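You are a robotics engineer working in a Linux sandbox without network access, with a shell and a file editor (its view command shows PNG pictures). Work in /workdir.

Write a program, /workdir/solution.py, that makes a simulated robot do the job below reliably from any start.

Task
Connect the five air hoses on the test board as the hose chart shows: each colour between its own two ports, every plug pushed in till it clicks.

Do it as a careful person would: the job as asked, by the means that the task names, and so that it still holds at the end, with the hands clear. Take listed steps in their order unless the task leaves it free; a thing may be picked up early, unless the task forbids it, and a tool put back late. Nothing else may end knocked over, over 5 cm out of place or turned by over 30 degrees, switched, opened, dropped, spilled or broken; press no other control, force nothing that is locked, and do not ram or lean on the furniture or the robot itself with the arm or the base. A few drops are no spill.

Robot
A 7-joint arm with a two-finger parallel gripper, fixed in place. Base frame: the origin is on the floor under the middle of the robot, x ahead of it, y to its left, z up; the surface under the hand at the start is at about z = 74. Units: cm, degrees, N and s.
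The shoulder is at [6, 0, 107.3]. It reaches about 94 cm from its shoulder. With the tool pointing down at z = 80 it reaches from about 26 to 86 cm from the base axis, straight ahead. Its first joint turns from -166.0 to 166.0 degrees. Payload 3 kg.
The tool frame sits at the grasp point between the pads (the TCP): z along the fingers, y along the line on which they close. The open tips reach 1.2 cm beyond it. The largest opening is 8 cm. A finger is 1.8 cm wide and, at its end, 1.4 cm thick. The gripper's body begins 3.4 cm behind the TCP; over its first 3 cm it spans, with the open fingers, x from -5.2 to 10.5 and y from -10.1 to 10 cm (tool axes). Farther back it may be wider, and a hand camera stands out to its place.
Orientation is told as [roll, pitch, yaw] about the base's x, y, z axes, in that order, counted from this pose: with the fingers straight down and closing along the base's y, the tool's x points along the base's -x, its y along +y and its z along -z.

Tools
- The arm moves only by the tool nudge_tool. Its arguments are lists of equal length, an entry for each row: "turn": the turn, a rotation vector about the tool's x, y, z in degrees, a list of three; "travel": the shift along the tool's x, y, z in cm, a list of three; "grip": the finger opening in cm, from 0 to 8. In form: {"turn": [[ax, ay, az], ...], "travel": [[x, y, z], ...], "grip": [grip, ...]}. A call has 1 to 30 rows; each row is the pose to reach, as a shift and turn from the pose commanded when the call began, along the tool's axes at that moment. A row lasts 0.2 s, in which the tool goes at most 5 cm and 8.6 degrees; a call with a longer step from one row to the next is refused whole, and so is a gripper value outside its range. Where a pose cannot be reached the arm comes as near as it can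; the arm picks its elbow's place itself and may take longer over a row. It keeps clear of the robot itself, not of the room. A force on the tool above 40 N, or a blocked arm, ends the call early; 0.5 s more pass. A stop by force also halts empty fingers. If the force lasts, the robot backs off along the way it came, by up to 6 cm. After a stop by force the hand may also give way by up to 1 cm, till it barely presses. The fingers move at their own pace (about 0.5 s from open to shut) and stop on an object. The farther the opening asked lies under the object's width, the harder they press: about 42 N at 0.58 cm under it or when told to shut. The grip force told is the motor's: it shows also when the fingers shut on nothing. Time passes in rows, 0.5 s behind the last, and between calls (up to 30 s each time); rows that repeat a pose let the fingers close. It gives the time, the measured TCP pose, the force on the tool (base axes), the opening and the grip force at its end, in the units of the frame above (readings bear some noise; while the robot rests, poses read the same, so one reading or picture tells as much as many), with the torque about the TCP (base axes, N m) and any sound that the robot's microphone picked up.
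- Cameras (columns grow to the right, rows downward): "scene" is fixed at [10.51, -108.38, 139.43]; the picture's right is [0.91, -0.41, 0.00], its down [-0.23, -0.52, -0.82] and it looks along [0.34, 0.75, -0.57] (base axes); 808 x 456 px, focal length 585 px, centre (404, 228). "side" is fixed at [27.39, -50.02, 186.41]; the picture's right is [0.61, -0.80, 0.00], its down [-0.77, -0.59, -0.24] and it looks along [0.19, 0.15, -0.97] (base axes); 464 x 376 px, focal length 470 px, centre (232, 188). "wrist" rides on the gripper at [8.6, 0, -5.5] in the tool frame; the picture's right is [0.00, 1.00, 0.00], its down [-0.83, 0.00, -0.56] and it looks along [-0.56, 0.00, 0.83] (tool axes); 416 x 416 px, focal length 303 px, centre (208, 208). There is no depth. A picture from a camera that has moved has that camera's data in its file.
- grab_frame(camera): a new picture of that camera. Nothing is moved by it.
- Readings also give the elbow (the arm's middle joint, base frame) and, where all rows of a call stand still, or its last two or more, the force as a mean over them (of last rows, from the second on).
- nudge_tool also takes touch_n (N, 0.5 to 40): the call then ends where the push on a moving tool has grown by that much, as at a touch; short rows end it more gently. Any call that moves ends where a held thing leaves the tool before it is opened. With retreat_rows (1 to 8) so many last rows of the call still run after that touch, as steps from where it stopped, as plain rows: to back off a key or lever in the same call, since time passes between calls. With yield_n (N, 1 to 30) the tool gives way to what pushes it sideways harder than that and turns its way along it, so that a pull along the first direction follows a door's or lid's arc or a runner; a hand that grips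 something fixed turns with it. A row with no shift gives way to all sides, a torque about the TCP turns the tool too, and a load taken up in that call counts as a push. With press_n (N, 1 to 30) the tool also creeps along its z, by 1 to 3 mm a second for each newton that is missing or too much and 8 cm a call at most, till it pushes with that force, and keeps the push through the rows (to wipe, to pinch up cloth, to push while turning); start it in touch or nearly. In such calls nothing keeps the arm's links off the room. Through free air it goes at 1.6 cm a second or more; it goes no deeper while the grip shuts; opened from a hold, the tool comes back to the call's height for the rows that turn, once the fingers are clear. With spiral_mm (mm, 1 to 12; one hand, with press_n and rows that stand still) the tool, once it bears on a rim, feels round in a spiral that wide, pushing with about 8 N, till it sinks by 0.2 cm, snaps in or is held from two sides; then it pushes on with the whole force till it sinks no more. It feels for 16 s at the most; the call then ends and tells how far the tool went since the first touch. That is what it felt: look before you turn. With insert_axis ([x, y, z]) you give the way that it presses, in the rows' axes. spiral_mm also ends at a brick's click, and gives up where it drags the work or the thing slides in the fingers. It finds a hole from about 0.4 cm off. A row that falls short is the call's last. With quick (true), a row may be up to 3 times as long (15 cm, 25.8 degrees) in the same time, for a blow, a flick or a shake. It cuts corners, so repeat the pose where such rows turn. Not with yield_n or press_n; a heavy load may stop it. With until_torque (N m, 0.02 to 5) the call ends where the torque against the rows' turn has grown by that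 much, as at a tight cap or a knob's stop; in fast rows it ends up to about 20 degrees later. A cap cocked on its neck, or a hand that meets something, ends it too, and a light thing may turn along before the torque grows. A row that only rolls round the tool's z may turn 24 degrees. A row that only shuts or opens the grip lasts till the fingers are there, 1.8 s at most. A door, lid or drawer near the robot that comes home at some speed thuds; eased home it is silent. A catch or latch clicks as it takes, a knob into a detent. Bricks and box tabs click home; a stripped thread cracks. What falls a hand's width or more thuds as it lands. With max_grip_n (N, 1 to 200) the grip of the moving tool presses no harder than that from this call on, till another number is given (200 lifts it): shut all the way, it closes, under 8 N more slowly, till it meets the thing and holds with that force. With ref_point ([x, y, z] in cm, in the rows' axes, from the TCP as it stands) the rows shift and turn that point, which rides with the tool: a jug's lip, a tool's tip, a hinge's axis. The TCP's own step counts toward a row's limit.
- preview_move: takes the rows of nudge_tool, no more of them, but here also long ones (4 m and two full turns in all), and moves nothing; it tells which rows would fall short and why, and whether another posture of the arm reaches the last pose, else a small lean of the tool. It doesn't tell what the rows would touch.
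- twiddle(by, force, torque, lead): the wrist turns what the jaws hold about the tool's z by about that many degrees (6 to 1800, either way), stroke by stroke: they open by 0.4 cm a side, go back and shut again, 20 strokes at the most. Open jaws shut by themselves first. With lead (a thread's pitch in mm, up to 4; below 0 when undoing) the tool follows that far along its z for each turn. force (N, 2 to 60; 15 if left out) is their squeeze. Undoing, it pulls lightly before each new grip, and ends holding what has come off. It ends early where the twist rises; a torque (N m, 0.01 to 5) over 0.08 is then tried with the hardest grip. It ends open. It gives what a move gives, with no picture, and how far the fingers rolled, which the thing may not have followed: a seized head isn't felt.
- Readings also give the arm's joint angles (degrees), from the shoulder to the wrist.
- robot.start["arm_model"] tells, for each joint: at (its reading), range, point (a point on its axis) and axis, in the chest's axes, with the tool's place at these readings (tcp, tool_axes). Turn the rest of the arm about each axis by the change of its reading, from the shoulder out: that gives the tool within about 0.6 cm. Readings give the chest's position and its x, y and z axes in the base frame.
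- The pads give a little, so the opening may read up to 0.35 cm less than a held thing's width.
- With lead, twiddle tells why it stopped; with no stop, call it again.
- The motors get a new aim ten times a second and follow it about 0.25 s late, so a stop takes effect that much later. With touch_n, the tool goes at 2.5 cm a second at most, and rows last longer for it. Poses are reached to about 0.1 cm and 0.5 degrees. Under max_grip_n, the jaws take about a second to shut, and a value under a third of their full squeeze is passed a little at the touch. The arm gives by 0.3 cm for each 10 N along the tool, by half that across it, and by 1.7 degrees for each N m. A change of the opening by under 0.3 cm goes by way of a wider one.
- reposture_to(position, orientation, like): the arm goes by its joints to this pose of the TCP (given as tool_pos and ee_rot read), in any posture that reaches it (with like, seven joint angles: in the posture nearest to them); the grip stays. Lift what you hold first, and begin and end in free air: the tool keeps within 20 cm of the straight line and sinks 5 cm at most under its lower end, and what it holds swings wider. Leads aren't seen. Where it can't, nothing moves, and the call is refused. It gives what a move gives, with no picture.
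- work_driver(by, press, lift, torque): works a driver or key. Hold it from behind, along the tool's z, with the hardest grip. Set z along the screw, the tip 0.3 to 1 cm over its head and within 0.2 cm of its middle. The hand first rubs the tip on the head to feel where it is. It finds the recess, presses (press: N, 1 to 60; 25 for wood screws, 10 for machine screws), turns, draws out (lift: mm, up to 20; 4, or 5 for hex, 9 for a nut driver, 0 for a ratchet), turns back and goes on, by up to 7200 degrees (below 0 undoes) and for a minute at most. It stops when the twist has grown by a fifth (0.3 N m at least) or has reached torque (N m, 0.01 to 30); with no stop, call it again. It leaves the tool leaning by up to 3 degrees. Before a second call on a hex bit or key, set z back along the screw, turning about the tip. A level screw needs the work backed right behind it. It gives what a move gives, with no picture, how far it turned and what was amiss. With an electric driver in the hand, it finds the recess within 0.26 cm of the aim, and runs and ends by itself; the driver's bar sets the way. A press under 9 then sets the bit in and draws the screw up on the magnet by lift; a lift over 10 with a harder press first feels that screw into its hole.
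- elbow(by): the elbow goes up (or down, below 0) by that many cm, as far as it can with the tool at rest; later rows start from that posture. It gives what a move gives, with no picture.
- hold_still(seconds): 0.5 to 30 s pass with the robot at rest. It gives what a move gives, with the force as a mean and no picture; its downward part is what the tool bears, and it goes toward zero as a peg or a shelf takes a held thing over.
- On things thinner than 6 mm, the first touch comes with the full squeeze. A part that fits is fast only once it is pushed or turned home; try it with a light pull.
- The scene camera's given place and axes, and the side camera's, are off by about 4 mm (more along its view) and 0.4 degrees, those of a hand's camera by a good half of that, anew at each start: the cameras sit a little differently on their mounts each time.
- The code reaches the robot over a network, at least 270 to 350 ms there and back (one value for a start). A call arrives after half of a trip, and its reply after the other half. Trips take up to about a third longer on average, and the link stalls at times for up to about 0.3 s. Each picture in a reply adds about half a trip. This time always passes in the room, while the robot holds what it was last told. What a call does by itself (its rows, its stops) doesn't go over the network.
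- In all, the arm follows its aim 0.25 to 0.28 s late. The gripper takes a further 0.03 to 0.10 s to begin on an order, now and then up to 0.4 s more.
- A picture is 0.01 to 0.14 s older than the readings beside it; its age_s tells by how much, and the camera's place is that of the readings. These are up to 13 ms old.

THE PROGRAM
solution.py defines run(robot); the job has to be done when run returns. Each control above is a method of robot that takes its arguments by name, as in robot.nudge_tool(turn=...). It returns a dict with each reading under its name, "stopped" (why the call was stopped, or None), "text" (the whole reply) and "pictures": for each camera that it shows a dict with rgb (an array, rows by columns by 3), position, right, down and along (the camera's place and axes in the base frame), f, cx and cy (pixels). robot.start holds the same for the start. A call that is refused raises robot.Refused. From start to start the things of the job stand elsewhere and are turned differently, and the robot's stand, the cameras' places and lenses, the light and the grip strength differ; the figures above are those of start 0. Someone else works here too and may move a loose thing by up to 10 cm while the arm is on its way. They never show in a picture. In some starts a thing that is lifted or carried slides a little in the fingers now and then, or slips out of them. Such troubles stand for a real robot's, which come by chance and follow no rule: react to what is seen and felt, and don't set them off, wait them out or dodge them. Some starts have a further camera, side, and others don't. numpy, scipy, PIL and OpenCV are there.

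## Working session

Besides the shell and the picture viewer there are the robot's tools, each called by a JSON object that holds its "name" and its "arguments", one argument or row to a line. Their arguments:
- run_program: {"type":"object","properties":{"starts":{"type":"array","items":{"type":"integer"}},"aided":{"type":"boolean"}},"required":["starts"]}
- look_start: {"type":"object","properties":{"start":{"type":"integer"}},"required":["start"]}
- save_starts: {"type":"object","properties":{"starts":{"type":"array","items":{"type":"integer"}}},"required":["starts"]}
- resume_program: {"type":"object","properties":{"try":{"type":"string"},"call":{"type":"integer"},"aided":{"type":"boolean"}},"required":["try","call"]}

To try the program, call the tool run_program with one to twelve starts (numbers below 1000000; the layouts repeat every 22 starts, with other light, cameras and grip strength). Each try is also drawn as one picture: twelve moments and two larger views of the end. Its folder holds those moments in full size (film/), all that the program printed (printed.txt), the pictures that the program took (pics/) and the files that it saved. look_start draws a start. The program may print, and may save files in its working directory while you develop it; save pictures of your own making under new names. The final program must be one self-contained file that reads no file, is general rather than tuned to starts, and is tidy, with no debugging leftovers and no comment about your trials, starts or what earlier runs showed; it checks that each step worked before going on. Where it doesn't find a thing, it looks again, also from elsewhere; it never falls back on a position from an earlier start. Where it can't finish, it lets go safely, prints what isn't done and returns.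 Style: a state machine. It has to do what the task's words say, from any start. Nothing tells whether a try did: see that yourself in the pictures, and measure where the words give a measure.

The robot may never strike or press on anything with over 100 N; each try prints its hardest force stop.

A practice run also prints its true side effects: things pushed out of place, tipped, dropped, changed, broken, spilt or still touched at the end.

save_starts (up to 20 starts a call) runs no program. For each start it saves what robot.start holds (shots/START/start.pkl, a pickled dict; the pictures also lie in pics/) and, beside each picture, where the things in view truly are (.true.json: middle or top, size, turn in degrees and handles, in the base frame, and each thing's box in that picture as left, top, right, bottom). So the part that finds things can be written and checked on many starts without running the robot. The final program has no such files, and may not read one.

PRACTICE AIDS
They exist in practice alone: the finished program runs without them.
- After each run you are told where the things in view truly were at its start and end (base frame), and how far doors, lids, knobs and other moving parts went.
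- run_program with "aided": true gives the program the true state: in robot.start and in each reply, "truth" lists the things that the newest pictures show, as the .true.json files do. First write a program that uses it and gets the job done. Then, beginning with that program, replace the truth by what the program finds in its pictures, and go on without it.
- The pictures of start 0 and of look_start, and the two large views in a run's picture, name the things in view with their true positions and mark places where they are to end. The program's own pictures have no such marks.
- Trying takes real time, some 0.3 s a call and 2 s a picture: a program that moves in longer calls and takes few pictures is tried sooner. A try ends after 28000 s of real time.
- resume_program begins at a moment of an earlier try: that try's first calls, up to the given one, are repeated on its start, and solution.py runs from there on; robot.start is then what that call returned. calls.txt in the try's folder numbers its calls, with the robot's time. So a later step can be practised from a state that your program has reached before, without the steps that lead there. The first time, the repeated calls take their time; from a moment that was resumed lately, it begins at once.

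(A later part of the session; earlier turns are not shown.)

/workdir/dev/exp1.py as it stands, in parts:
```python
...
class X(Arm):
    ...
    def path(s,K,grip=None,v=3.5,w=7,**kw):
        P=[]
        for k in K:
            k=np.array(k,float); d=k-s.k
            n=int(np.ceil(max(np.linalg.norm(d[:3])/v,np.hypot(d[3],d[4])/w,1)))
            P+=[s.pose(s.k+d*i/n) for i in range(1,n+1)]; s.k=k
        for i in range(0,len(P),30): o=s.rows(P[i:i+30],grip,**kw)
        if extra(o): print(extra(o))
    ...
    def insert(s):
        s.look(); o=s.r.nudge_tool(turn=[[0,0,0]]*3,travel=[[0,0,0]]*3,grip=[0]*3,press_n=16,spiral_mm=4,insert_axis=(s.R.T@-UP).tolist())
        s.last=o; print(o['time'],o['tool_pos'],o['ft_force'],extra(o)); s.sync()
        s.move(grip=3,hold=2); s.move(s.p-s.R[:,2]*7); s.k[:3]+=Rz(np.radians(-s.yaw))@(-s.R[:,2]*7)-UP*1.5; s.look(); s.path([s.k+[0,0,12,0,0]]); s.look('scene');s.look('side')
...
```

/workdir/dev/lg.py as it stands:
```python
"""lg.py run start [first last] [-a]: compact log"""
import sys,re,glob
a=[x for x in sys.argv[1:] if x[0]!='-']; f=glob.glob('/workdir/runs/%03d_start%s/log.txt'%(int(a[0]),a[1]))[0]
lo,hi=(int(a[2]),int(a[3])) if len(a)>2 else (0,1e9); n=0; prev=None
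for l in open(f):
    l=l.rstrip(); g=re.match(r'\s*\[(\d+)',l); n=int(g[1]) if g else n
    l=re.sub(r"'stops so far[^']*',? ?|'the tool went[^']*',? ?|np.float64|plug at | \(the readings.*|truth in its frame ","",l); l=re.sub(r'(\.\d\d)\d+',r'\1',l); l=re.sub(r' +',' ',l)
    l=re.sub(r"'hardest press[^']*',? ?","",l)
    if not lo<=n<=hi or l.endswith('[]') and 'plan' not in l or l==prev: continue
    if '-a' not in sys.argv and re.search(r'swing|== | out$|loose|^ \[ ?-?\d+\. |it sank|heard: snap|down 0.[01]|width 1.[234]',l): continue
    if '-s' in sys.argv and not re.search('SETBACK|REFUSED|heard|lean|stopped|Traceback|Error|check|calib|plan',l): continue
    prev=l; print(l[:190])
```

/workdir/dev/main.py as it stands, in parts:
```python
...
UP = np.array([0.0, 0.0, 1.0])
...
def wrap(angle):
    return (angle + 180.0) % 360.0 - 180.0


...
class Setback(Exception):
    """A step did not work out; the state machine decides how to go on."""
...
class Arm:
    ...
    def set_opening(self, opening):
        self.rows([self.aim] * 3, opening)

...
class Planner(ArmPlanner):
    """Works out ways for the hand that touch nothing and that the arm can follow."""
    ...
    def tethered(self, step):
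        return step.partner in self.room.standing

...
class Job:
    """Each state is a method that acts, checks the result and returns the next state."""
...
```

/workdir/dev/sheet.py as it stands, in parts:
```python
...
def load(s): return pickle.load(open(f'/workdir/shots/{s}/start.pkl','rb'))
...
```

```bash
cd /workdir/dev; cat rec.py; cat > scen.py <<'E'
"""practice scenarios that put a plugged-in hose's loose end in awkward places"""
import os,main,wrap
from main import *
def go(robot,SC):
    sc=SC[int(os.getcwd().split('start')[-1])]; S=main.STEPS; by={s.port:s for s in S}
    if sc=='edge':
        S[:]=[replace(by['LIFT UP'],leans=(45,30,60,20),trails=(-135,-130,-140,-125)),by['LIFT A']]
    if sc=='supply':
        S[:]=[replace(by['AIR 1'],trails=(88,84,92,80)),by['PUSH P']]
    if sc in('edge','supply'): main.Planner.can_go_on=lambda *a:True
    if sc=='drop':
        push,done=main.Job.push,set()
        def dropping(self):
            if self.planner.tethered(self.step) and self.step not in done:
                done.add(self.step); self.arm.set_opening(2.6); self.held=None
                raise Setback('practice drop')
            return push(self)
        dropping.__name__='push'; main.Job.push=dropping
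    wrap.go(robot)
E
cat > ../solution.py <<'E'
import sys; sys.path.insert(0,'/workdir/dev')
import scen
def run(robot):
    scen.go(robot,{16:'edge',17:'edge',18:'supply',19:'drop',20:'drop',21:'drop'})
E
```

```text
import pickle,time
class Rec:
    """records every call for offline replay"""
    def __init__(s,robot):
        s._r=robot; s.start=robot.start; s.Refused=robot.Refused; s._f=open('rec.pkl','wb'); pickle.dump(('start',{},robot.start),s._f); s._f.flush(); s.n=0
    def __getattr__(s,name):
        def call(**kw):
            s.n+=1
            try: o=getattr(s._r,name)(**kw)
            except s.Refused as e:
                print('  REFUSED',name,str(e)[:300]); pickle.dump((name,kw,{'refused':str(e)}),s._f); s._f.flush(); raise
            pickle.dump((name,kw,o),s._f); s._f.flush(); s.last=o
            ex=[l[:160] for l in o['text'].split('\n') if l.split(':')[0] not in STD]
            if ex and name!='grab_frame': print('  [%d %s t=%s]'%(s.n,name,o.get('time')),ex)
            return o
        return call
STD={'hardest press of base, trunk or arm so far','time','tool_pos','ee_rot','ft_force','moment','gripper_width','grip_force','joint angles','elbow','chest position','chest axes',"joints allow a turn about the tool's z of",'mean force','truth','stops so far','the tool went since the first touch'}
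def read(run):
    import glob
    f=open(glob.glob('/workdir/runs/%03d_*'%run)[0]+'/rec.pkl','rb'); out=[]
    while True:
        try: out.append(pickle.load(f))
        except Exception: return out
```

{"name": "run_program", "arguments": {
  "starts": [19,20,21,16,17,18],
  "aided": true
}}

```text
start 19: the program crashed; ended at 0 s after 0 calls; force stops 0; side effects: none; picture: runs/028_start19/film.png
truly, at the start (base frame, cm): blue air hose middle [29.4, 66.9, 75.0]; blue hose plug middle [15.7, 70.6, 74.7], turned 98.0 degrees; blue hose plug middle [30.9, 53.6, 74.8], turned 156.0 degrees; blue air hose middle [13.6, 67.6, 74.4]; blue hose plug middle [-3.8, 67.5, 74.6], turned 91.0 degrees; blue hose plug middle [31.0, 68.3, 74.6], turned 93.0 degrees; red air hose middle [47.1, 57.1, 74.4]; red hose plug middle [29.6, 57.1, 74.6], turned 87.0 degrees; red hose plug middle [64.5, 57.7, 74.6], turned 92.0 degrees; yellow air hose middle [6.1, 59.2, 74.8]; yellow hose plug middle [-11.0, 57.0, 74.7], turned 105.0 degrees; yellow hose plug middle [23.1, 56.7, 74.7], turned -105.0 degrees; green air hose middle [9.2, 56.1, 74.4]; green hose plug middle [-7.6, 51.5, 74.6], turned 99.0 degrees; green hose plug middle [25.3, 62.4, 74.6], turned 114.0 degrees
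truly, at the end (base frame, cm): blue air hose middle [29.4, 66.9, 75.0]; blue hose plug middle [15.7, 70.6, 74.7], turned 98.0 degrees; blue hose plug middle [30.9, 53.6, 74.8], turned 156.0 degrees; blue air hose middle [13.6, 67.6, 74.4]; blue hose plug middle [-3.8, 67.5, 74.6], turned 91.0 degrees; blue hose plug middle [31.0, 68.3, 74.6], turned 93.0 degrees; red air hose middle [47.1, 57.1, 74.4]; red hose plug middle [29.6, 57.1, 74.6], turned 87.0 degrees; red hose plug middle [64.5, 57.7, 74.6], turned 92.0 degrees; yellow air hose middle [6.1, 59.2, 74.8]; yellow hose plug middle [-11.0, 57.0, 74.7], turned 105.0 degrees; yellow hose plug middle [23.1, 56.7, 74.7], turned -105.0 degrees; green air hose middle [9.2, 56.1, 74.4]; green hose plug middle [-7.6, 51.5, 74.6], turned 99.0 degrees; green hose plug middle [25.3, 62.4, 74.6], turned 114.0 degrees
Traceback (most recent call last):
  File "solution.py", line 4, in run
    scen.go(robot,{16:'edge',17:'edge',18:'supply',19:'drop',20:'drop',21:'drop'})
    ~~~~~~~^^^^^^^^^^^^^^^^^^^^^^^^^^^^^^^^^^^^^^^^^^^^^^^^^^^^^^^^^^^^^^^^^^^^^^^
  File "/workdir/dev/scen.py", line 19, in go
    wrap.go(robot)
    ^^^^^^^
AttributeError: 'function' object has no attribute 'go'

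start 20: the program crashed; ended at 0 s after 0 calls; force stops 0; side effects: none; picture: runs/028_start20/film.png
truly, at the start (base frame, cm): blue air hose middle [49.1, 51.2, 74.4]; blue hose plug middle [32.2, 55.4, 74.6], turned 76.0 degrees; blue hose plug middle [66.0, 47.1, 74.6], turned 76.0 degrees; blue air hose middle [-4.5, 59.6, 74.4]; blue hose plug middle [-21.9, 59.7, 74.6], turned 90.0 degrees; blue hose plug middle [12.9, 59.6, 74.6], turned 90.0 degrees; red air hose middle [43.3, 64.1, 74.4]; red hose plug middle [25.9, 64.1, 74.6], turned 90.0 degrees; red hose plug middle [60.7, 64.2, 74.6], turned 90.0 degrees; yellow air hose middle [3.0, 56.1, 74.4]; yellow hose plug middle [-14.3, 54.8, 74.6], turned 94.0 degrees; yellow hose plug middle [20.4, 57.3, 74.6], turned 94.0 degrees; green air hose middle [-1.2, 64.2, 74.4]; green hose plug middle [-18.6, 64.9, 74.6], turned 88.0 degrees; green hose plug middle [16.1, 63.4, 74.6], turned 88.0 degrees
truly, at the end (base frame, cm): blue air hose middle [49.1, 51.2, 74.4]; blue hose plug middle [32.2, 55.4, 74.6], turned 76.0 degrees; blue hose plug middle [66.0, 47.1, 74.6], turned 76.0 degrees; blue air hose middle [-4.5, 59.6, 74.4]; blue hose plug middle [-21.9, 59.7, 74.6], turned 90.0 degrees; blue hose plug middle [12.9, 59.6, 74.6], turned 90.0 degrees; red air hose middle [43.3, 64.1, 74.4]; red hose plug middle [25.9, 64.1, 74.6], turned 90.0 degrees; red hose plug middle [60.7, 64.2, 74.6], turned 90.0 degrees; yellow air hose middle [3.0, 56.1, 74.4]; yellow hose plug middle [-14.3, 54.8, 74.6], turned 94.0 degrees; yellow hose plug middle [20.4, 57.3, 74.6], turned 94.0 degrees; green air hose middle [-1.2, 64.2, 74.4]; green hose plug middle [-18.6, 64.9, 74.6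], turned 88.0 degrees; green hose plug middle [16.1, 63.4, 74.6], turned 88.0 degrees
Traceback (most recent call last):
  File "solution.py", line 4, in run
    scen.go(robot,{16:'edge',17:'edge',18:'supply',19:'drop',20:'drop',21:'drop'})
    ~~~~~~~^^^^^^^^^^^^^^^^^^^^^^^^^^^^^^^^^^^^^^^^^^^^^^^^^^^^^^^^^^^^^^^^^^^^^^^
  File "/workdir/dev/scen.py", line 19, in go
    wrap.go(robot)
    ^^^^^^^
AttributeError: 'function' object has no attribute 'go'

start 21: the program crashed; ended at 0 s after 0 calls; force stops 0; side effects: none; picture: runs/028_start21/film.png
truly, at the start (base frame, cm): blue air hose middle [60.5, 24.0, 74.4]; blue hose plug middle [49.0, 37.1, 74.6], turned 41.0 degrees; blue hose plug middle [72.0, 11.0, 74.6], turned 41.0 degrees; blue air hose middle [29.2, 62.5, 74.4]; blue hose plug middle [16.5, 74.4, 74.6], turned 47.0 degrees; blue hose plug middle [41.9, 50.6, 74.6], turned 47.0 degrees; red air hose middle [69.7, 24.6, 74.4]; red hose plug middle [58.3, 37.7, 74.6], turned 41.0 degrees; red hose plug middle [81.1, 11.5, 74.6], turned 41.0 degrees; yellow air hose middle [27.4, 55.7, 74.4]; yellow hose plug middle [13.3, 65.9, 74.6], turned 54.0 degrees; yellow hose plug middle [41.5, 45.5, 74.6], turned 54.0 degrees; green air hose middle [44.8, 60.0, 74.4]; green hose plug middle [36.8, 75.5, 74.6], turned 27.0 degrees; green hose plug middle [52.8, 44.6, 74.6], turned 27.0 degrees
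truly, at the end (base frame, cm): blue air hose middle [60.5, 24.0, 74.4]; blue hose plug middle [49.0, 37.1, 74.6], turned 41.0 degrees; blue hose plug middle [72.0, 11.0, 74.6], turned 41.0 degrees; blue air hose middle [29.2, 62.5, 74.4]; blue hose plug middle [16.5, 74.4, 74.6], turned 47.0 degrees; blue hose plug middle [41.9, 50.6, 74.6], turned 47.0 degrees; red air hose middle [69.7, 24.6, 74.4]; red hose plug middle [58.3, 37.7, 74.6], turned 41.0 degrees; red hose plug middle [81.1, 11.5, 74.6], turned 41.0 degrees; yellow air hose middle [27.4, 55.7, 74.4]; yellow hose plug middle [13.3, 65.9, 74.6], turned 54.0 degrees; yellow hose plug middle [41.5, 45.5, 74.6], turned 54.0 degrees; green air hose middle [44.8, 60.0, 74.4]; green hose plug middle [36.8, 75.5, 74.6], turned 27.0 degrees; green hose plug middle [52.8, 44.6, 74.6], turned 27.0 degrees
Traceback (most recent call last):
  File "solution.py", line 4, in run
    scen.go(robot,{16:'edge',17:'edge',18:'supply',19:'drop',20:'drop',21:'drop'})
    ~~~~~~~^^^^^^^^^^^^^^^^^^^^^^^^^^^^^^^^^^^^^^^^^^^^^^^^^^^^^^^^^^^^^^^^^^^^^^^
  File "/workdir/dev/scen.py", line 19, in go
    wrap.go(robot)
    ^^^^^^^
AttributeError: 'function' object has no attribute 'go'

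start 16: the program crashed; ended at 0 s after 0 calls; force stops 0; side effects: none; picture: runs/028_start16/film.png
truly, at the start (base frame, cm): blue air hose middle [47.5, -59.7, 74.4]; blue hose plug middle [51.0, -42.6, 74.6], turned -11.0 degrees; blue hose plug middle [44.0, -76.7, 74.6], turned -11.0 degrees; blue air hose middle [55.2, -15.0, 74.4]; blue hose plug middle [55.8, 2.4, 74.6], turned -2.0 degrees; blue hose plug middle [54.6, -32.4, 74.6], turned -2.0 degrees; red air hose middle [53.1, -57.1, 74.4]; red hose plug middle [57.8, -40.3, 74.6], turned -16.0 degrees; red hose plug middle [48.4, -73.8, 74.6], turned -16.0 degrees; yellow air hose middle [52.4, -7.1, 74.4]; yellow hose plug middle [53.3, 10.3, 74.6], turned -3.0 degrees; yellow hose plug middle [51.4, -24.4, 74.6], turned -3.0 degrees; green air hose middle [62.2, -16.0, 74.4]; green hose plug middle [64.6, 1.2, 74.6], turned -8.0 degrees; green hose plug middle [59.9, -33.3, 74.6], turned -8.0 degrees
truly, at the end (base frame, cm): blue air hose middle [47.5, -59.7, 74.4]; blue hose plug middle [51.0, -42.6, 74.6], turned -11.0 degrees; blue hose plug middle [44.0, -76.7, 74.6], turned -11.0 degrees; blue air hose middle [55.2, -15.0, 74.4]; blue hose plug middle [55.8, 2.4, 74.6], turned -2.0 degrees; blue hose plug middle [54.6, -32.4, 74.6], turned -2.0 degrees; red air hose middle [53.1, -57.1, 74.4]; red hose plug middle [57.8, -40.3, 74.6], turned -16.0 degrees; red hose plug middle [48.4, -73.8, 74.6], turned -16.0 degrees; yellow air hose middle [52.4, -7.1, 74.4]; yellow hose plug middle [53.3, 10.3, 74.6], turned -3.0 degrees; yellow hose plug middle [51.4, -24.4, 74.6], turned -3.0 degrees; green air hose middle [62.2, -16.0, 74.4]; green hose plug middle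 [64.6, 1.2, 74.6], turned -8.0 degrees; green hose plug middle [59.9, -33.3, 74.6], turned -8.0 degrees
Traceback (most recent call last):
  File "solution.py", line 4, in run
    scen.go(robot,{16:'edge',17:'edge',18:'supply',19:'drop',20:'drop',21:'drop'})
    ~~~~~~~^^^^^^^^^^^^^^^^^^^^^^^^^^^^^^^^^^^^^^^^^^^^^^^^^^^^^^^^^^^^^^^^^^^^^^^
  File "/workdir/dev/scen.py", line 19, in go
    wrap.go(robot)
    ^^^^^^^
AttributeError: 'function' object has no attribute 'go'

start 17: the program crashed; ended at 0 s after 0 calls; force stops 0; side effects: none; picture: runs/028_start17/film.png
truly, at the start (base frame, cm): blue air hose middle [74.7, 26.5, 74.4]; blue hose plug middle [61.1, 37.4, 74.6], turned 51.0 degrees; blue hose plug middle [88.2, 15.6, 74.6], turned 51.0 degrees; blue air hose middle [46.4, 53.2, 74.4]; blue hose plug middle [38.3, 68.7, 74.6], turned 27.0 degrees; blue hose plug middle [54.4, 37.8, 74.6], turned 27.0 degrees; red air hose middle [75.1, 15.1, 74.4]; red hose plug middle [63.4, 27.9, 74.6], turned 42.0 degrees; red hose plug middle [86.9, 2.3, 74.6], turned 42.0 degrees; yellow air hose middle [39.1, 48.4, 74.4]; yellow hose plug middle [27.5, 61.4, 74.6], turned 42.0 degrees; yellow hose plug middle [50.6, 35.4, 74.6], turned 42.0 degrees; green air hose middle [37.2, 58.9, 74.4]; green hose plug middle [25.0, 71.3, 74.6], turned 45.0 degrees; green hose plug middle [49.4, 46.4, 74.7], turned 45.0 degrees
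truly, at the end (base frame, cm): blue air hose middle [74.7, 26.5, 74.4]; blue hose plug middle [61.1, 37.4, 74.6], turned 51.0 degrees; blue hose plug middle [88.2, 15.6, 74.6], turned 51.0 degrees; blue air hose middle [46.4, 53.2, 74.4]; blue hose plug middle [38.3, 68.7, 74.6], turned 27.0 degrees; blue hose plug middle [54.4, 37.8, 74.6], turned 27.0 degrees; red air hose middle [75.1, 15.1, 74.4]; red hose plug middle [63.4, 27.9, 74.6], turned 42.0 degrees; red hose plug middle [86.9, 2.3, 74.6], turned 42.0 degrees; yellow air hose middle [39.1, 48.4, 74.4]; yellow hose plug middle [27.5, 61.4, 74.6], turned 42.0 degrees; yellow hose plug middle [50.6, 35.4, 74.6], turned 42.0 degrees; green air hose middle [37.2, 58.9, 74.4]; green hose plug middle [25.0, 71.3, 74.6], turned 45.0 degrees; green hose plug middle [49.4, 46.4, 74.7], turned 45.0 degrees
Traceback (most recent call last):
  File "solution.py", line 4, in run
    scen.go(robot,{16:'edge',17:'edge',18:'supply',19:'drop',20:'drop',21:'drop'})
    ~~~~~~~^^^^^^^^^^^^^^^^^^^^^^^^^^^^^^^^^^^^^^^^^^^^^^^^^^^^^^^^^^^^^^^^^^^^^^^
  File "/workdir/dev/scen.py", line 19, in go
    wrap.go(robot)
    ^^^^^^^
AttributeError: 'function' object has no attribute 'go'

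start 18: the program crashed; ended at 0 s after 0 calls; force stops 0; side effects: none; picture: runs/028_start18/film.png
truly, at the start (base frame, cm): blue air hose middle [49.3, 56.5, 74.4]; blue hose plug middle [31.9, 56.0, 74.7], turned 88.0 degrees; blue hose plug middle [66.7, 56.8, 74.6], turned 91.0 degrees; blue air hose middle [8.7, 69.9, 74.4]; blue hose plug middle [-7.7, 75.3, 74.6], turned 65.0 degrees; blue hose plug middle [25.9, 67.8, 74.6], turned 88.0 degrees; red air hose middle [37.6, 55.6, 74.4]; red hose plug middle [20.6, 59.4, 74.6], turned 78.0 degrees; red hose plug middle [54.5, 51.7, 74.6], turned 77.0 degrees; yellow air hose middle [5.2, 53.0, 74.6]; yellow hose plug middle [-11.6, 50.3, 74.7], turned 93.0 degrees; yellow hose plug middle [22.2, 54.6, 74.7], turned 88.0 degrees; green air hose middle [1.6, 67.0, 74.4]; green hose plug middle [-15.7, 68.7, 74.6], turned 85.0 degrees; green hose plug middle [18.8, 65.1, 74.6], turned 83.0 degrees
truly, at the end (base frame, cm): blue air hose middle [49.3, 56.5, 74.4]; blue hose plug middle [31.9, 56.0, 74.7], turned 88.0 degrees; blue hose plug middle [66.7, 56.8, 74.6], turned 91.0 degrees; blue air hose middle [8.7, 69.9, 74.4]; blue hose plug middle [-7.7, 75.3, 74.6], turned 65.0 degrees; blue hose plug middle [25.9, 67.8, 74.6], turned 88.0 degrees; red air hose middle [37.6, 55.6, 74.4]; red hose plug middle [20.6, 59.4, 74.6], turned 78.0 degrees; red hose plug middle [54.5, 51.7, 74.6], turned 77.0 degrees; yellow air hose middle [5.2, 53.0, 74.6]; yellow hose plug middle [-11.6, 50.3, 74.7], turned 93.0 degrees; yellow hose plug middle [22.2, 54.6, 74.7], turned 88.0 degrees; green air hose middle [1.6, 67.0, 74.4]; green hose plug middle [-15.7, 68.7, 74.6], turned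 85.0 degrees; green hose plug middle [18.8, 65.1, 74.6], turned 83.0 degrees
Traceback (most recent call last):
  File "solution.py", line 4, in run
    scen.go(robot,{16:'edge',17:'edge',18:'supply',19:'drop',20:'drop',21:'drop'})
    ~~~~~~~^^^^^^^^^^^^^^^^^^^^^^^^^^^^^^^^^^^^^^^^^^^^^^^^^^^^^^^^^^^^^^^^^^^^^^^
  File "/workdir/dev/scen.py", line 19, in go
    wrap.go(robot)
    ^^^^^^^
AttributeError: 'function' object has no attribute 'go'
```

```bash
cd /workdir/dev; sed -i 's/^from main import \*/from main import Setback,replace/' scen.py; cat > dry.py <<'E'
"""dry run: solution.py has to get as far as its first robot call"""
import os,pickle,runpy
os.makedirs('/tmp/x_start%s'%os.sys.argv[1],exist_ok=True); os.chdir('/tmp/x_start%s'%os.sys.argv[1])
class R:
    start=pickle.load(open('/workdir/shots/0/start.pkl','rb'))
    class Refused(Exception): pass
    def __getattr__(s,n): print('first call',n); os._exit(0)
runpy.run_path('/workdir/solution.py')['run'](R())
E
for s in 16 18 19; do python -u dry.py $s; done
```

```text
first call grab_frame
first call grab_frame
first call grab_frame
```

{"name": "run_program", "arguments": {
  "starts": [19,20,21,16,17,18],
  "aided": true
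}}

```text
start 19: the program ran to its end; ended at 1724 s after 837 calls; force stops 0; side effects: none; picture: runs/029_start19/film.png
truly, at the start (base frame, cm): blue air hose middle [29.4, 66.9, 75.0]; blue hose plug middle [15.7, 70.6, 74.7], turned 98.0 degrees; blue hose plug middle [30.9, 53.6, 74.8], turned 156.0 degrees; blue air hose middle [13.6, 67.6, 74.4]; blue hose plug middle [-3.8, 67.5, 74.6], turned 91.0 degrees; blue hose plug middle [31.0, 68.3, 74.6], turned 93.0 degrees; red air hose middle [47.1, 57.1, 74.4]; red hose plug middle [29.6, 57.1, 74.6], turned 87.0 degrees; red hose plug middle [64.5, 57.7, 74.6], turned 92.0 degrees; yellow air hose middle [6.1, 59.2, 74.8]; yellow hose plug middle [-11.0, 57.0, 74.7], turned 105.0 degrees; yellow hose plug middle [23.1, 56.7, 74.7], turned -105.0 degrees; green air hose middle [9.2, 56.1, 74.4]; green hose plug middle [-7.6, 51.5, 74.6], turned 99.0 degrees; green hose plug middle [25.3, 62.4, 74.6], turned 114.0 degrees
truly, at the end (base frame, cm): blue air hose middle [14.5, 36.2, 89.5]; blue hose plug middle [19.0, 37.0, 80.4], turned -35.0 degrees; blue hose plug middle [11.0, 37.0, 80.0], turned 73.0 degrees; blue air hose middle [16.5, 45.1, 88.8]; blue hose plug middle [11.0, 46.5, 80.0], turned -124.0 degrees; blue hose plug middle [19.0, 46.5, 80.4], turned 152.0 degrees; red air hose middle [33.9, 47.6, 83.6]; red hose plug middle [23.5, 46.5, 80.4], turned -61.0 degrees; red hose plug middle [37.8, 46.5, 80.8], turned 180.0 degrees; yellow air hose middle [38.2, 48.6, 87.4]; yellow hose plug middle [45.2, 46.5, 80.8], turned 67.0 degrees; yellow hose plug middle [28.0, 46.5, 80.4], turned 88.0 degrees; green air hose middle [30.3, 36.6, 89.1]; green hose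 plug middle [38.8, 37.0, 80.8], turned 21.0 degrees; green hose plug middle [23.5, 37.0, 80.4], turned 61.0 degrees; hose chart middle [34.3, 82.1, 87.3], turned 3.0 degrees
LIFT UP: the arm stopped short: out of reach
AIR 2: the arm stopped short: stopped in row 8: the held thing left the tool; the commanded pose is now the measured one
AIR 2: practice drop
LIFT A: practice drop
PUSH P: practice drop
PUSH A: practice drop
PUSH B: practice drop
PUSH B: the arm stopped short: stopped in row 10: the held thing left the tool; the commanded pose is now the measured one
PUSH B: the arm stopped short: stopped in row 7: the held thing left the tool; the commanded pose is now the measured one
All five hoses are connected.

start 20: the program ran to its end; ended at 1518 s after 736 calls; force stops 0; side effects: none; picture: runs/029_start20/film.png
truly, at the start (base frame, cm): blue air hose middle [49.1, 51.2, 74.4]; blue hose plug middle [32.2, 55.4, 74.6], turned 76.0 degrees; blue hose plug middle [66.0, 47.1, 74.6], turned 76.0 degrees; blue air hose middle [-4.5, 59.6, 74.4]; blue hose plug middle [-21.9, 59.7, 74.6], turned 90.0 degrees; blue hose plug middle [12.9, 59.6, 74.6], turned 90.0 degrees; red air hose middle [43.3, 64.1, 74.4]; red hose plug middle [25.9, 64.1, 74.6], turned 90.0 degrees; red hose plug middle [60.7, 64.2, 74.6], turned 90.0 degrees; yellow air hose middle [3.0, 56.1, 74.4]; yellow hose plug middle [-14.3, 54.8, 74.6], turned 94.0 degrees; yellow hose plug middle [20.4, 57.3, 74.6], turned 94.0 degrees; green air hose middle [-1.2, 64.2, 74.4]; green hose plug middle [-18.6, 64.9, 74.6], turned 88.0 degrees; green hose plug middle [16.1, 63.4, 74.6], turned 88.0 degrees
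truly, at the end (base frame, cm): blue air hose middle [13.5, 46.1, 85.0]; blue hose plug middle [14.0, 46.5, 80.4], turned 179.0 degrees; blue hose plug middle [6.0, 46.5, 80.0], turned 57.0 degrees; blue air hose middle [7.6, 37.2, 88.9]; blue hose plug middle [6.0, 37.0, 80.0], turned -40.0 degrees; blue hose plug middle [14.0, 37.0, 80.4], turned 54.0 degrees; red air hose middle [29.1, 47.4, 83.7]; red hose plug middle [18.5, 46.5, 80.4], turned -35.0 degrees; red hose plug middle [32.8, 46.5, 80.8], turned -179.0 degrees; yellow air hose middle [33.6, 48.7, 87.1]; yellow hose plug middle [40.1, 46.4, 81.3], turned 5.0 degrees; yellow hose plug middle [23.0, 46.5, 80.4], turned -150.0 degrees; green air hose middle [26.9, 39.0, 88.8]; green hose plug middle [33.8, 37.0, 80.8], turned 9.0 degrees; green hose plug middle [18.5, 37.0, 80.4], turned 90.0 degrees
LIFT UP: the arm stopped short: out of reach
AIR 2: practice drop
LIFT A: practice drop
AIR 1: the fingers met something on their way to the blue hose at [  7.  -34.6   0.2]
PUSH P: practice drop
AIR 1: the plug is not in its port
PUSH A: practice drop
PUSH B: practice drop
PUSH B: the yellow plug at [15.1  0.1  0.6] is no longer there
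PUSH B: the yellow plug at [  8.9 -35.7   0.8] is no longer there
All five hoses are connected.

start 21: the program ran to its end; ended at 1673 s after 931 calls; force stops 1, the hardest at 48 N; side effects: test hose0 a on the floor; test hose0 b on the floor; picture: runs/029_start21/film.png
truly, at the start (base frame, cm): blue air hose middle [60.5, 24.0, 74.4]; blue hose plug middle [49.0, 37.1, 74.6], turned 41.0 degrees; blue hose plug middle [72.0, 11.0, 74.6], turned 41.0 degrees; blue air hose middle [29.2, 62.5, 74.4]; blue hose plug middle [16.5, 74.4, 74.6], turned 47.0 degrees; blue hose plug middle [41.9, 50.6, 74.6], turned 47.0 degrees; red air hose middle [69.7, 24.6, 74.4]; red hose plug middle [58.3, 37.7, 74.6], turned 41.0 degrees; red hose plug middle [81.1, 11.5, 74.6], turned 41.0 degrees; yellow air hose middle [27.4, 55.7, 74.4]; yellow hose plug middle [13.3, 65.9, 74.6], turned 54.0 degrees; yellow hose plug middle [41.5, 45.5, 74.6], turned 54.0 degrees; green air hose middle [44.8, 60.0, 74.4]; green hose plug middle [36.8, 75.5, 74.6], turned 27.0 degrees; green hose plug middle [52.8, 44.6, 74.6], turned 27.0 degrees
truly, at the end (base frame, cm): blue air hose middle [12.5, 95.5, 1.2]; blue hose plug middle [17.4, 80.4, 0.9], turned 155.0 degrees; blue hose plug middle [-0.5, 104.8, 0.9], turned 117.0 degrees; blue air hose middle [21.6, 38.5, 89.0]; blue hose plug middle [19.8, 39.6, 80.0], turned -59.0 degrees; blue hose plug middle [25.5, 33.9, 80.4], turned -19.0 degrees; red air hose middle [43.5, 31.0, 83.6]; red hose plug middle [35.4, 37.4, 80.4], turned -83.0 degrees; red hose plug middle [45.5, 27.4, 80.8], turned 135.0 degrees; yellow air hose middle [46.1, 27.6, 88.4]; yellow hose plug middle [50.7, 22.1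, 80.8], turned -41.0 degrees; yellow hose plug middle [38.6, 34.3, 80.4], turned 106.0 degrees; green air hose middle [49.2, 23.6, 80.6]; green hose plug middle [39.5, 20.1, 81.3], turned -34.0 degrees; green hose plug middle [47.9, 32.9, 74.8], turned 49.0 degrees
AIR 2: practice drop
LIFT A: practice drop
LIFT A: the arm stopped short: stopped in row 9: the force on the tool passed its limit at 48 N (the readings are from after the stop); the commanded pose is now the measured one
LIFT A: found no green plug that the hand can get at
LIFT A: found no green plug that the hand can get at
LIFT A: found no green plug that the hand can get at
PUSH P: practice drop
PUSH P: found no blue plug that the hand can get at
AIR 1: the plug is not in its port
AIR 1: found no blue plug that the hand can get at
AIR 1: found no blue plug that the hand can get at
AIR 1: found no blue plug that the hand can get at
PUSH A: practice drop
PUSH B: practice drop
Not done: no plug in LIFT A, AIR 1, PUSH P

start 16: the program ran to its end; ended at 370 s after 183 calls; force stops 0; side effects: none; picture: runs/029_start16/film.png
truly, at the start (base frame, cm): blue air hose middle [47.5, -59.7, 74.4]; blue hose plug middle [51.0, -42.6, 74.6], turned -11.0 degrees; blue hose plug middle [44.0, -76.7, 74.6], turned -11.0 degrees; blue air hose middle [55.2, -15.0, 74.4]; blue hose plug middle [55.8, 2.4, 74.6], turned -2.0 degrees; blue hose plug middle [54.6, -32.4, 74.6], turned -2.0 degrees; red air hose middle [53.1, -57.1, 74.4]; red hose plug middle [57.8, -40.3, 74.6], turned -16.0 degrees; red hose plug middle [48.4, -73.8, 74.6], turned -16.0 degrees; yellow air hose middle [52.4, -7.1, 74.4]; yellow hose plug middle [53.3, 10.3, 74.6], turned -3.0 degrees; yellow hose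 plug middle [51.4, -24.4, 74.6], turned -3.0 degrees; green air hose middle [62.2, -16.0, 74.4]; green hose plug middle [64.6, 1.2, 74.6], turned -8.0 degrees; green hose plug middle [59.9, -33.3, 74.6], turned -8.0 degrees
truly, at the end (base frame, cm): blue air hose middle [47.5, -59.7, 74.4]; blue hose plug middle [51.0, -42.6, 74.6], turned -11.0 degrees; blue hose plug middle [44.0, -76.7, 74.6], turned -11.0 degrees; blue air hose middle [55.9, -15.3, 74.4]; blue hose plug middle [55.8, 2.1, 74.6], turned 0.0 degrees; blue hose plug middle [55.6, -32.7, 74.6], turned -4.0 degrees; red air hose middle [53.1, -57.1, 74.4]; red hose plug middle [57.8, -40.3, 74.6], turned -16.0 degrees; red hose plug middle [48.4, -73.8, 74.6], turned -16.0 degrees; yellow air hose middle [52.6, -6.8, 74.4]; yellow hose plug middle [53.4, 10.5, 74.6], turned -4.0 degrees; yellow hose plug middle [51.9, -24.2, 74.6], turned -4.0 degrees; green air hose middle [33.8, -39.0, 86.1]; green hose plug middle [32.0, -43.8, 80.8], turned -89.0 degrees; green hose plug middle [32.0, -28.5, 80.4], turned 32.0 degrees; hose chart middle [74.4, -38.2, 87.3], turned -85.0 degrees
All five hoses are connected.

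start 17: the program ran to its end; ended at 301 s after 156 calls; force stops 0; side effects: none; picture: runs/029_start17/film.png
truly, at the start (base frame, cm): blue air hose middle [74.7, 26.5, 74.4]; blue hose plug middle [61.1, 37.4, 74.6], turned 51.0 degrees; blue hose plug middle [88.2, 15.6, 74.6], turned 51.0 degrees; blue air hose middle [46.4, 53.2, 74.4]; blue hose plug middle [38.3, 68.7, 74.6], turned 27.0 degrees; blue hose plug middle [54.4, 37.8, 74.6], turned 27.0 degrees; red air hose middle [75.1, 15.1, 74.4]; red hose plug middle [63.4, 27.9, 74.6], turned 42.0 degrees; red hose plug middle [86.9, 2.3, 74.6], turned 42.0 degrees; yellow air hose middle [39.1, 48.4, 74.4]; yellow hose plug middle [27.5, 61.4, 74.6], turned 42.0 degrees; yellow hose plug middle [50.6, 35.4, 74.6], turned 42.0 degrees; green air hose middle [37.2, 58.9, 74.4]; green hose plug middle [25.0, 71.3, 74.6], turned 45.0 degrees; green hose plug middle [49.4, 46.4, 74.7], turned 45.0 degrees
truly, at the end (base frame, cm): blue air hose middle [74.7, 26.5, 74.4]; blue hose plug middle [61.1, 37.4, 74.6], turned 51.0 degrees; blue hose plug middle [88.2, 15.6, 74.6], turned 51.0 degrees; blue air hose middle [46.4, 53.2, 74.4]; blue hose plug middle [38.3, 68.7, 74.6], turned 27.0 degrees; blue hose plug middle [54.4, 37.8, 74.6], turned 27.0 degrees; red air hose middle [75.1, 15.1, 74.4]; red hose plug middle [63.4, 27.9, 74.6], turned 42.0 degrees; red hose plug middle [86.9, 2.3, 74.6], turned 42.0 degrees; yellow air hose middle [39.1, 48.4, 74.4]; yellow hose plug middle [27.5, 61.4, 74.6], turned 42.0 degrees; yellow hose plug middle [50.6, 35.4, 74.6], turned 42.0 degrees; green air hose middle [44.4, 17.5, 86.0]; green hose plug middle [46.5, 12.9,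 80.8], turned -44.0 degrees; green hose plug middle [35.7, 23.6, 80.4], turned 77.0 degrees; hose chart middle [67.9, 59.2, 87.3], turned -52.0 degrees
All five hoses are connected.

start 18: the program ran to its end; ended at 314 s after 159 calls; force stops 0; side effects: none; picture: runs/029_start18/film.png
truly, at the start (base frame, cm): blue air hose middle [49.3, 56.5, 74.4]; blue hose plug middle [31.9, 56.0, 74.7], turned 88.0 degrees; blue hose plug middle [66.7, 56.8, 74.6], turned 91.0 degrees; blue air hose middle [8.7, 69.9, 74.4]; blue hose plug middle [-7.7, 75.3, 74.6], turned 65.0 degrees; blue hose plug middle [25.9, 67.8, 74.6], turned 88.0 degrees; red air hose middle [37.6, 55.6, 74.4]; red hose plug middle [20.6, 59.4, 74.6], turned 78.0 degrees; red hose plug middle [54.5, 51.7, 74.6], turned 77.0 degrees; yellow air hose middle [5.2, 53.0, 74.6]; yellow hose plug middle [-11.6, 50.3, 74.7], turned 93.0 degrees; yellow hose plug middle [22.2, 54.6, 74.7], turned 88.0 degrees; green air hose middle [1.6, 67.0, 74.4]; green hose plug middle [-15.7, 68.7, 74.6], turned 85.0 degrees; green hose plug middle [18.8, 65.1, 74.6], turned 83.0 degrees
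truly, at the end (base frame, cm): blue air hose middle [49.3, 56.5, 74.4]; blue hose plug middle [31.9, 56.0, 74.7], turned 88.0 degrees; blue hose plug middle [66.7, 56.8, 74.6], turned 91.0 degrees; blue air hose middle [10.9, 45.6, 89.1]; blue hose plug middle [6.0, 46.5, 80.0], turned -135.0 degrees; blue hose plug middle [14.0, 46.5, 80.4], turned 150.0 degrees; red air hose middle [37.6, 55.6, 74.4]; red hose plug middle [20.6, 59.4, 74.6], turned 78.0 degrees; red hose plug middle [54.5, 51.7, 74.6], turned 77.0 degrees; yellow air hose middle [5.2, 53.0, 74.6]; yellow hose plug middle [-11.6, 50.3, 74.7], turned 93.0 degrees; yellow hose plug middle [22.2, 54.6, 74.7], turned 88.0 degrees; green air hose middle [1.6, 67.0, 74.4]; green hose plug middle [-15.7, 68.7, 74.6], turned 85.0 degrees; green hose plug middle [18.8, 65.0, 74.6], turned 84.0 degrees
All five hoses are connected.
```

```bash
cd /workdir/dev; export OMP_NUM_THREADS=1; python lg.py 29 21 | grep -v "held\|stands\|grasp" | cut -c1-330 | sed -n 13,75p
```

```text
[114] pushed [ 0.09 -0.06 1.2 ] aside 0.06 tip 0.10 tail 0.15 True [-0.3 0.2 6.2] 269.8
[126] plan ['blue [16.3 27.4 0.6]'] ('blue [16.3 27.4 0.6]', (-4.1), (1.66)) []
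[131] close [16.39 27.39 1. ] 21.6 15.7 0.96 0.0 True | [-0.06 -0.06 0.07]
[138] SETBACK practice drop
 [140 nudge_tool t=316.4] ['heard: thud']
[156] plan ['blue [13.2 29.2 1.1]'] ('blue [13.2 29.2 1.1]', (-11.9), (0.0)) []
[161] close [13.34 29.27 1.18] 23.9 21.8 0.96 0.0 True | [-0.03 -0.04 0.01]
[169] pushed [0.21 0.05 1.2 ] aside 0.22 tip 0.00 tail -0.11 True [ 0.8 -0.6 5.3] 366.5
[181] plan ['green [ -7.5 -36.6 0.9]'] ('green [ -7.5 -36.6 0.9]', (-9.6), (0.0)) []
[186] close [ -7.49 -36.68 0.96] -88.7 16.0 0.97 0.0 True | [-0.05 0.09 0.13]
[194] SETBACK practice drop
 [196 nudge_tool t=417.1] ['heard: thud']
[212] plan ['green [14. -2.3 1. ]'] None []
[233] plan ['green [14. -2.2 0.9]'] None []
[245] arch [(18.70, [5.3, -13.4, 9.9], 8, 33), (16.70, [6.9, -13.2, 8.8], 4, 38), (14.70, [8.4, -13.1, 7.4], 12, 45), (12.70, [9.4, -12.4, 5.9], 51, 49), (10.70, [10.3, -11.2, 4.5], 62, 36),
[250] close [11.71 -7.96 2.79] 70.9 18.8 0.0 6.70 True | [ 6.42 -0.36 0.4 ]
[253] width 0.43 29.5
 [255 nudge_tool t=520.5] ['stopped in row 9: the force on the tool passed its limit at 48 N
[256] SETBACK the arm stopped short: stopped in row 9: the force on the tool passed its limit at 48 N
[268] plan ['green [10.7 -5.5 0.6]'] None []
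[283] plan ['green [10.7 -5.5 0.6]'] None []
[304] plan ['green [10.7 -5.5 0.6]'] None []
[316] arch [(18.70, [5.5, -14.9, 7.5], -29, 36), (16.70, [6.7, -15.9, 6.3], -39, 39), (14.70, [7.9, -16.4, 4.8], -3, 56), (12.70, [9.0, -16.3, 3.2], 23, 55), (10.70, [10.0, -15.4, 1.7], 54, 
[317] SETBACK found no green plug that the hand can get at
[326] plan ['green [10.7 -5.5 0.8]'] None []
[341] plan ['green [10.7 -5.5 0.6]'] None []
[362] plan ['green [10.7 -5.5 0.6]'] None []
[374] arch [(18.70, [5.2, -14.8, 7.7], -21, 36), (16.70, [6.5, -15.7, 6.5], -41, 36), (14.70, [7.7, -16.5, 5.2], -15, 53), (12.70, [8.8, -16.3, 3.5], 22, 54), (10.70, [9.8, -15.7, 1.9], 53, 
[375] SETBACK found no green plug that the hand can get at
[384] plan ['green [10.7 -5.5 0.8]'] None []
[399] plan ['green [10.7 -5.5 0.6]'] None []
[420] plan ['green [10.7 -5.5 0.6]'] None []
[432] arch [(18.70, [5.5, -14.9, 7.4], -29, 38), (16.70, [6.8, -15.9, 6.3], -35, 36), (14.70, [8.1, -16.4, 4.9], -3, 58), (12.70, [9.0, -16.2, 3.1], 24, 58), (10.70, [9.9, -15.4, 1.5], 57, 4
[433] SETBACK found no green plug that the hand can get at
[445] plan ['red [ 21.3 -10.1 0.6]', 'red [ 18.9 -44.6 0.6]'] ('red [ 18.9 -44.6 0.6]', (-10.6), (1.66)) []
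[450] close [ 18.93 -44.62 0.65] -94.7 0.0 0.96 0.0 True | [-0.03 0.11 0.01]
[457] lay red [ 15.2 -32.8 0.9] -30.0
[462] pushed [ 0.09 -0.01 1.17] aside 0.04 tip 0.10 tail 0.10 True [ 1. -0.4 5.1] 868.4
[477] plan ['blue [14.9 -4.2 0.6]', 'blue [ 12.2 -38.6 0.6]'] ('blue [ 12.2 -38.6 0.6]', (-0.2), (5.0)) []
[483] close [ 12.14 -38.71 0.65] -94.2 0.0 0.96 0.0 True | [-0.07 0.12 0.01]
[489] lay blue [15.2 43. 0.9] 30.0
[494] pushed [ 0.12 -0.02 1.25] aside 0.08 tip 0.10 tail 0.08 True [-0.7 0.3 6. ] 953.0
[506] plan ['blue [12.6 41.8 0.6]'] ('blue [12.6 41.8 0.6]', (1.9), (6.66)) []
[512] close [12.76 41.79 0.65] 36.0 0.0 0.96 0.0 True | [-0.07 -0.02 0.01]
[519] SETBACK practice drop
 [523 nudge_tool t=1006.7] ['heard: pop, thud, thud']
 [524 nudge_tool t=1008.2] ['heard: thud, thud, thud']
[537] plan [] None []
[558] plan [] None []
[571] SETBACK found no blue plug that the hand can get at
[580] check [('PUSHER IN', (1.31), 0.96), ('LIFT UP', (1.6), 0.89), ('LIFT P', (1.14), 0.83), ('AIR 2', (1.21), 0.83), ('PUSHER OUT', (1.32), 0.91), ('AIR 1', (-697.34), 0.0)]
[586] check [('AIR 1', (-697.77), 0.0)]
[601] plan [] None []
[622] plan [] None []
[623] SETBACK found no blue plug that the hand can get at
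[641] plan [] None []
[662] plan [] None []
[663] SETBACK found no blue plug that the hand can get at
[681] plan [] None []
[702] plan [] None []
[703] SETBACK found no blue plug that the hand can get at
[712] plan ['red [ 13.3 -34.1 0.9]'] ('red [ 13.3 -34.1 0.9]', (-10.1), (0.0)) []
[717] close [ 13.31 -34.12 0.85] -57.2 10.1 0.96 0.0 True | [-0.01 0.1 0.13]
```

```bash
cd /workdir/dev; export OMP_NUM_THREADS=1; python lg.py 29 20 | grep -v "held\|stands\|grasp" | cut -c1-330 | sed -n 13,100p
```

```text
 [93 nudge_tool t=201.8] ["out of reach, approached as far as the arm can: row 1 (row 1: the arm would meet the robot's body; short by 0.7 cm and 0.0 degrees)"]
[104] plan ['blue [18.3 11.6 0.6]', 'blue [18.2 46.2 0.6]'] ('blue [18.3 11.6 0.6]', (-10.5), (1.66)) []
[109] close [18.22 11.58 0.65] -90.1 0.0 0.97 0.0 True | [-0.02 0.16 -0.01]
[115] lay blue [15.4 28. 0.9] 10.0
[120] pushed [ 0.04 -0.13 1.3 ] aside 0.12 tip 0.10 tail 0.08 True [ 1.7 -0.4 6.4] 277.9
[132] plan ['blue [15.5 27. 0.8]'] ('blue [15.5 27. 0.8]', (0.2), (8.33)) []
[138] close [15.51 26.97 0.96] 15.2 12.0 0.94 0.0 True | [-0.04 0.01 0.09]
[145] SETBACK practice drop
 [147 nudge_tool t=327.2] ['heard: thud']
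[163] plan ['blue [ 8.8 31.8 1.1]'] ('blue [ 8.8 31.8 1.1]', (-6.1), (0.0)) []
[169] close [ 8.84 31.78 1.04] 29.0 16.6 0.95 0.0 True | [-0.06 -0.01 0. ]
[177] pushed [0.03 0.01 1.33] aside 0.03 tip 0.00 tail -0.25 True [-0.2 -0.5 5.8] 380.7
[190] plan ['green [ -8.5 -36.7 0.9]'] ('green [ -8.5 -36.7 0.9]', (-11.6), (0.0)) []
[195] close [ -8.47 -36.66 0.94] -91.7 15.1 0.96 0.0 True | [-0.08 0.17 0.11]
[203] SETBACK practice drop
 [205 nudge_tool t=432.5] ['heard: thud']
[221] plan ['green [14.1 -4.5 1. ]'] ('green [14.1 -4.5 1. ]', (-4.0), (0.0)) ['green [ -6.7 -34.7 0.6]']
[226] close [14.2 -4.51 1.12] 66.9 17.1 0.97 0.0 True | [ 0.01 0.06 -0.06]
 [234 nudge_tool t=492.1] ['out of reach, approached as far as the arm can: row 9 (row 9: joint 5, 6 at its end (1 is at the shoulder); short by 2.5 cm and 1.0 degrees)']
 [235 nudge_tool t=493.4] ['out of reach, approached as far as the arm can: row 2 (row 2: joint 5, 6 at its end (1 is at the shoulder); short by 2.0 cm and 0.0 degrees)']
[243] plan ['green [-13.1 -33.6 1.1]'] ('green [-13.1 -33.6 1.1]', (-11.7), (0.0)) []
[248] close [-13.05 -33.56 1.14] -99.1 20.6 0.96 0.0 True | [-0.06 0.05 0.01]
[257] pushed [ 0.06 -0. 1.26] aside 0.06 tip -0.12 tail -0.16 True [-0.5 0.4 5.8] 537.6
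[272] plan ['red [22.6 -1.5 0.6]', 'red [ 22.6 -36.1 0.6]'] ('red [ 22.6 -36.1 0.6]', (0.4), (1.66)) []
[277] close [ 22.68 -36.07 0.65] -90.2 0.0 0.97 0.0 True | [ 0.03 0.12 -0.01]
[284] lay red [ 13.3 -33.5 0.9] -37.5
[289] pushed [0.1 0.01 1.25] aside 0.06 tip 0.10 tail 0.10 True [1. 0. 5.9] 620.5
[305] plan ['blue [13.9 -7.8 0.6]', 'blue [ 5.5 -41.4 0.6]'] ('blue hose at [ 7.1 -34.6 0.2]', (-4.6), (8.33)) ['blue [12. 40. 0.6]']
[310] close [ 7.03 -34.63 0.25] -97.8 0.0 0.88 7.0 True | [ 6.89 -0.39 0.39]
 [312 nudge_tool t=662.1] ["stopped in row 8: the force on the tool changed by as much as was asked; the commanded pose now lies on the row's line, as far along as the tool got"]
[312] down 0.57 [-0.3 1. 2. ]
[313] SETBACK the fingers met something on their way to the blue hose at [ 7. -34.6 0.2]
[325] plan ['blue [13.9 -7.8 0.6]', 'blue [ 5.5 -41.3 0.8]'] ('blue hose at [ 7.4 -31.5 0.2]', (-3.2), (9.33)) ['blue [12. 40. 0.6]']
[330] close [ 7.48 -31.53 0.25] -96.6 0.0 0.92 10.0 True | [10.02 -0.62 0.39]
[334] width 0.36 33.8
[354] plan ['blue [12.1 5.9 0.6]', 'blue [16.5 39.7 0.6]'] ('blue [16.5 39.7 0.6]', (-6.5), (1.66)) []
[359] close [16.63 39.63 0.65] 76.1 0.0 0.96 0.0 True | [ 0.07 -0.01 0.09]
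[365] lay blue [15.2 43. 0.9] 30.0
[370] pushed [0.05 0.07 1.28] aside -0.04 tip 0.10 tail 0.06 True [-0.9 0.2 5.9] 821.4
[382] plan ['blue [17.1 42.1 0.6]'] ('blue [17.1 42.1 0.6]', (-0.1), (8.33)) []
[388] close [17.06 42.03 0.95] 44.1 15.7 0.96 0.0 True | [ 0. -0.03 0.11]
[395] SETBACK practice drop
 [397 nudge_tool t=872.1] ['heard: pop']
[404] check [('PUSHER IN', (0.93), 0.92), ('LIFT UP', (1.1), 0.86), ('LIFT P', (1.08), 0.75), ('AIR 2', (1.19), 0.76), ('LIFT A', (1.17), 0.84), ('PUSHER OUT', (1.14), 0.87), ('AIR 1', (-918
 [408 nudge_tool t=892.8] ['heard: thud']
[410] check [('AIR 1', (-698.23), 0.0)]
[419] plan ['blue [13.6 29. 1.3]'] ('blue [13.6 29. 1.3]', (-12.7), (0.0)) []
[424] close [13.64 29.3 0.65] -115.7 0.0 0.93 0.0 True | [0.07 0.12 0.09]
[430] lay blue [15.2 43. 0.9] 30.0
[435] pushed [0.07 0.05 1.29] aside -0.00 tip 0.10 tail 0.07 True [-0.3 0.8 5.9] 964.3
[448] plan ['blue [ 5.9 33.3 0.9]'] ('blue [ 5.9 33.3 0.9]', (0.4), (0.0)) []
[454] close [ 5.92 33.15 0.65] 1.6 0.0 0.96 0.0 True | [0.06 0.04 0.19]
[462] pushed [0.33 0.02 1.7 ] aside 0.33 tip 0.10 tail 0.16 False [-0.6 -0.3 7.3] 1015.8
[463] again [0.3 0.02 1.32] True [-3.9 -0.2 17.9] 1018.2
[475] plan ['red [ 11.8 -34.7 1. ]'] ('red [ 11.8 -34.7 1. ]', (-9.3), (1.66)) []
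[480] close [ 11.86 -34.78 0.96] -61.4 16.3 0.96 0.0 True | [-0.04 0.11 0.09]
[487] SETBACK practice drop
 [489 nudge_tool t=1069.4] ['heard: thud']
[505] plan ['red [ 24.4 -15.7 1.2]'] None []
[528] plan [] None []
[540] arch [(18.70, [9.2, -18.7, 8.5], -51, 34), (16.70, [10.3, -19.7, 7.2], -31, 40), (14.70, [11.8, -20.1, 5.9], 0, 38), (12.70, [13.5, -19.9, 4.9], 7, 25), (10.70, [15.3, -19.5, 4.2], 16,
[545] close [ 10.32 -19.71 7.21] -30.6 39.7 0.0 16.70 True | [-7.79 7.15 -6.87]
[548] width 0.44 33.8
[559] plan ['red [ 6.1 -34.4 0.6]'] ('red [ 6.1 -34.4 0.6]', (21.6), (28.33)) []
[564] close [ 6.11 -34.42 0.93] -90.0 10.9 0.94 0.0 True | [-0.11 0.09 0. ]
[564] in the way yellow
[573] plan ['yellow [ 2.8 -43.1 0.6]'] ('yellow [ 2.8 -43.1 0.6]', (-10.8), (0.0)) ['yellow [ 21.4 -35.2 0.6]']
[578] close [ 2.82 -43.15 0.65] -87.8 0.0 0.97 0.0 True | [-0.04 0.07 -0.01]
[592] plan ['red [ 6.1 -34.4 0.9]'] ('red [ 6.1 -34.4 0.9]', (-9.7), (0.0)) []
[597] close [ 6.24 -34.65 0.98] -94.0 17.5 0.96 0.0 True | [-0.04 0.05 -0.03]
[605] pushed [ 0.16 -0. 1.28] aside 0.16 tip 0.00 tail -0.19 True [ 0.4 -0.6 6.1] 1276.7
[617] plan ['yellow [ -3.8 -39.8 0.6]'] ('yellow [ -3.8 -39.8 0.6]', (-2.7), (1.66)) []
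[622] close [ -3.81 -39.83 0.65] -108.1 0.0 0.97 0.0 True | [-0.06 0.12 0.19]
[630] SETBACK practice drop
 [634 nudge_tool t=1334.4] ['heard: thud']
[648] plan ['yellow [15.1 0.1 0.6]'] ('yellow [15.1 0.1 0.6]', (0.1), (8.33)) ['yellow [ 2.8 -41.1 0.6]']
[655] SETBACK the yellow [15.1 0.1 0.6] is no longer there
[664] plan ['yellow [16.4 1.3 1. ]'] ('yellow [16.4 1.3 1. ]', (9.7), (13.0)) ['yellow [ 2.8 -41.1 0.6]']
[670] close [16.39 1.17 1. ] 12.6 17.1 0.94 0.0 True | [0. 0.1 0.07]
[685] plan ['yellow [ 8.9 -35.7 0.8]'] ('yellow [ 8.9 -35.7 0.8]', (-11.5), (0.0)) []
[691] SETBACK the yellow [ 8.9 -35.7 0.8] is no longer there
[700] plan ['yellow [ 10.5 -37.7 0.6]'] ('yellow [ 10.5 -37.7 0.6]', (-2.2), (1.66)) []
[705] close [ 10.38 -40.94 0.9 ] -130.8 12.6 0.97 0.0 False | [-0.18 0.13 0.23]
[707] close [ 11.36 -39.55 0.93] -135.4 14.3 0.97 0.0 False | [-0. 0.06 0.24]
[709] close [ 11.3 -39.66 1.16] -135.3 22.7 0.98 0.0 False | [-0.06 0.02 -0.01]
[718] pushed [-0. -0.01 1.27] aside -0.00 tip -0.12 tail -0.03 True [-0.6 -0.3 6.3] 1487.3
[730] check [('PUSHER IN', (1.75), 0.6), ('LIFT UP', (1.07), 0.88), ('LIFT P', (1.09), 0.77), ('AIR 2', (1.21), 0.78), ('LIFT A', (1.21), 0.84), ('PUSHER OUT', (1.15), 0.81), ('AIR 1', (0.76
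[736] check [('PUSHER IN', (1.63), 0.86)]
```

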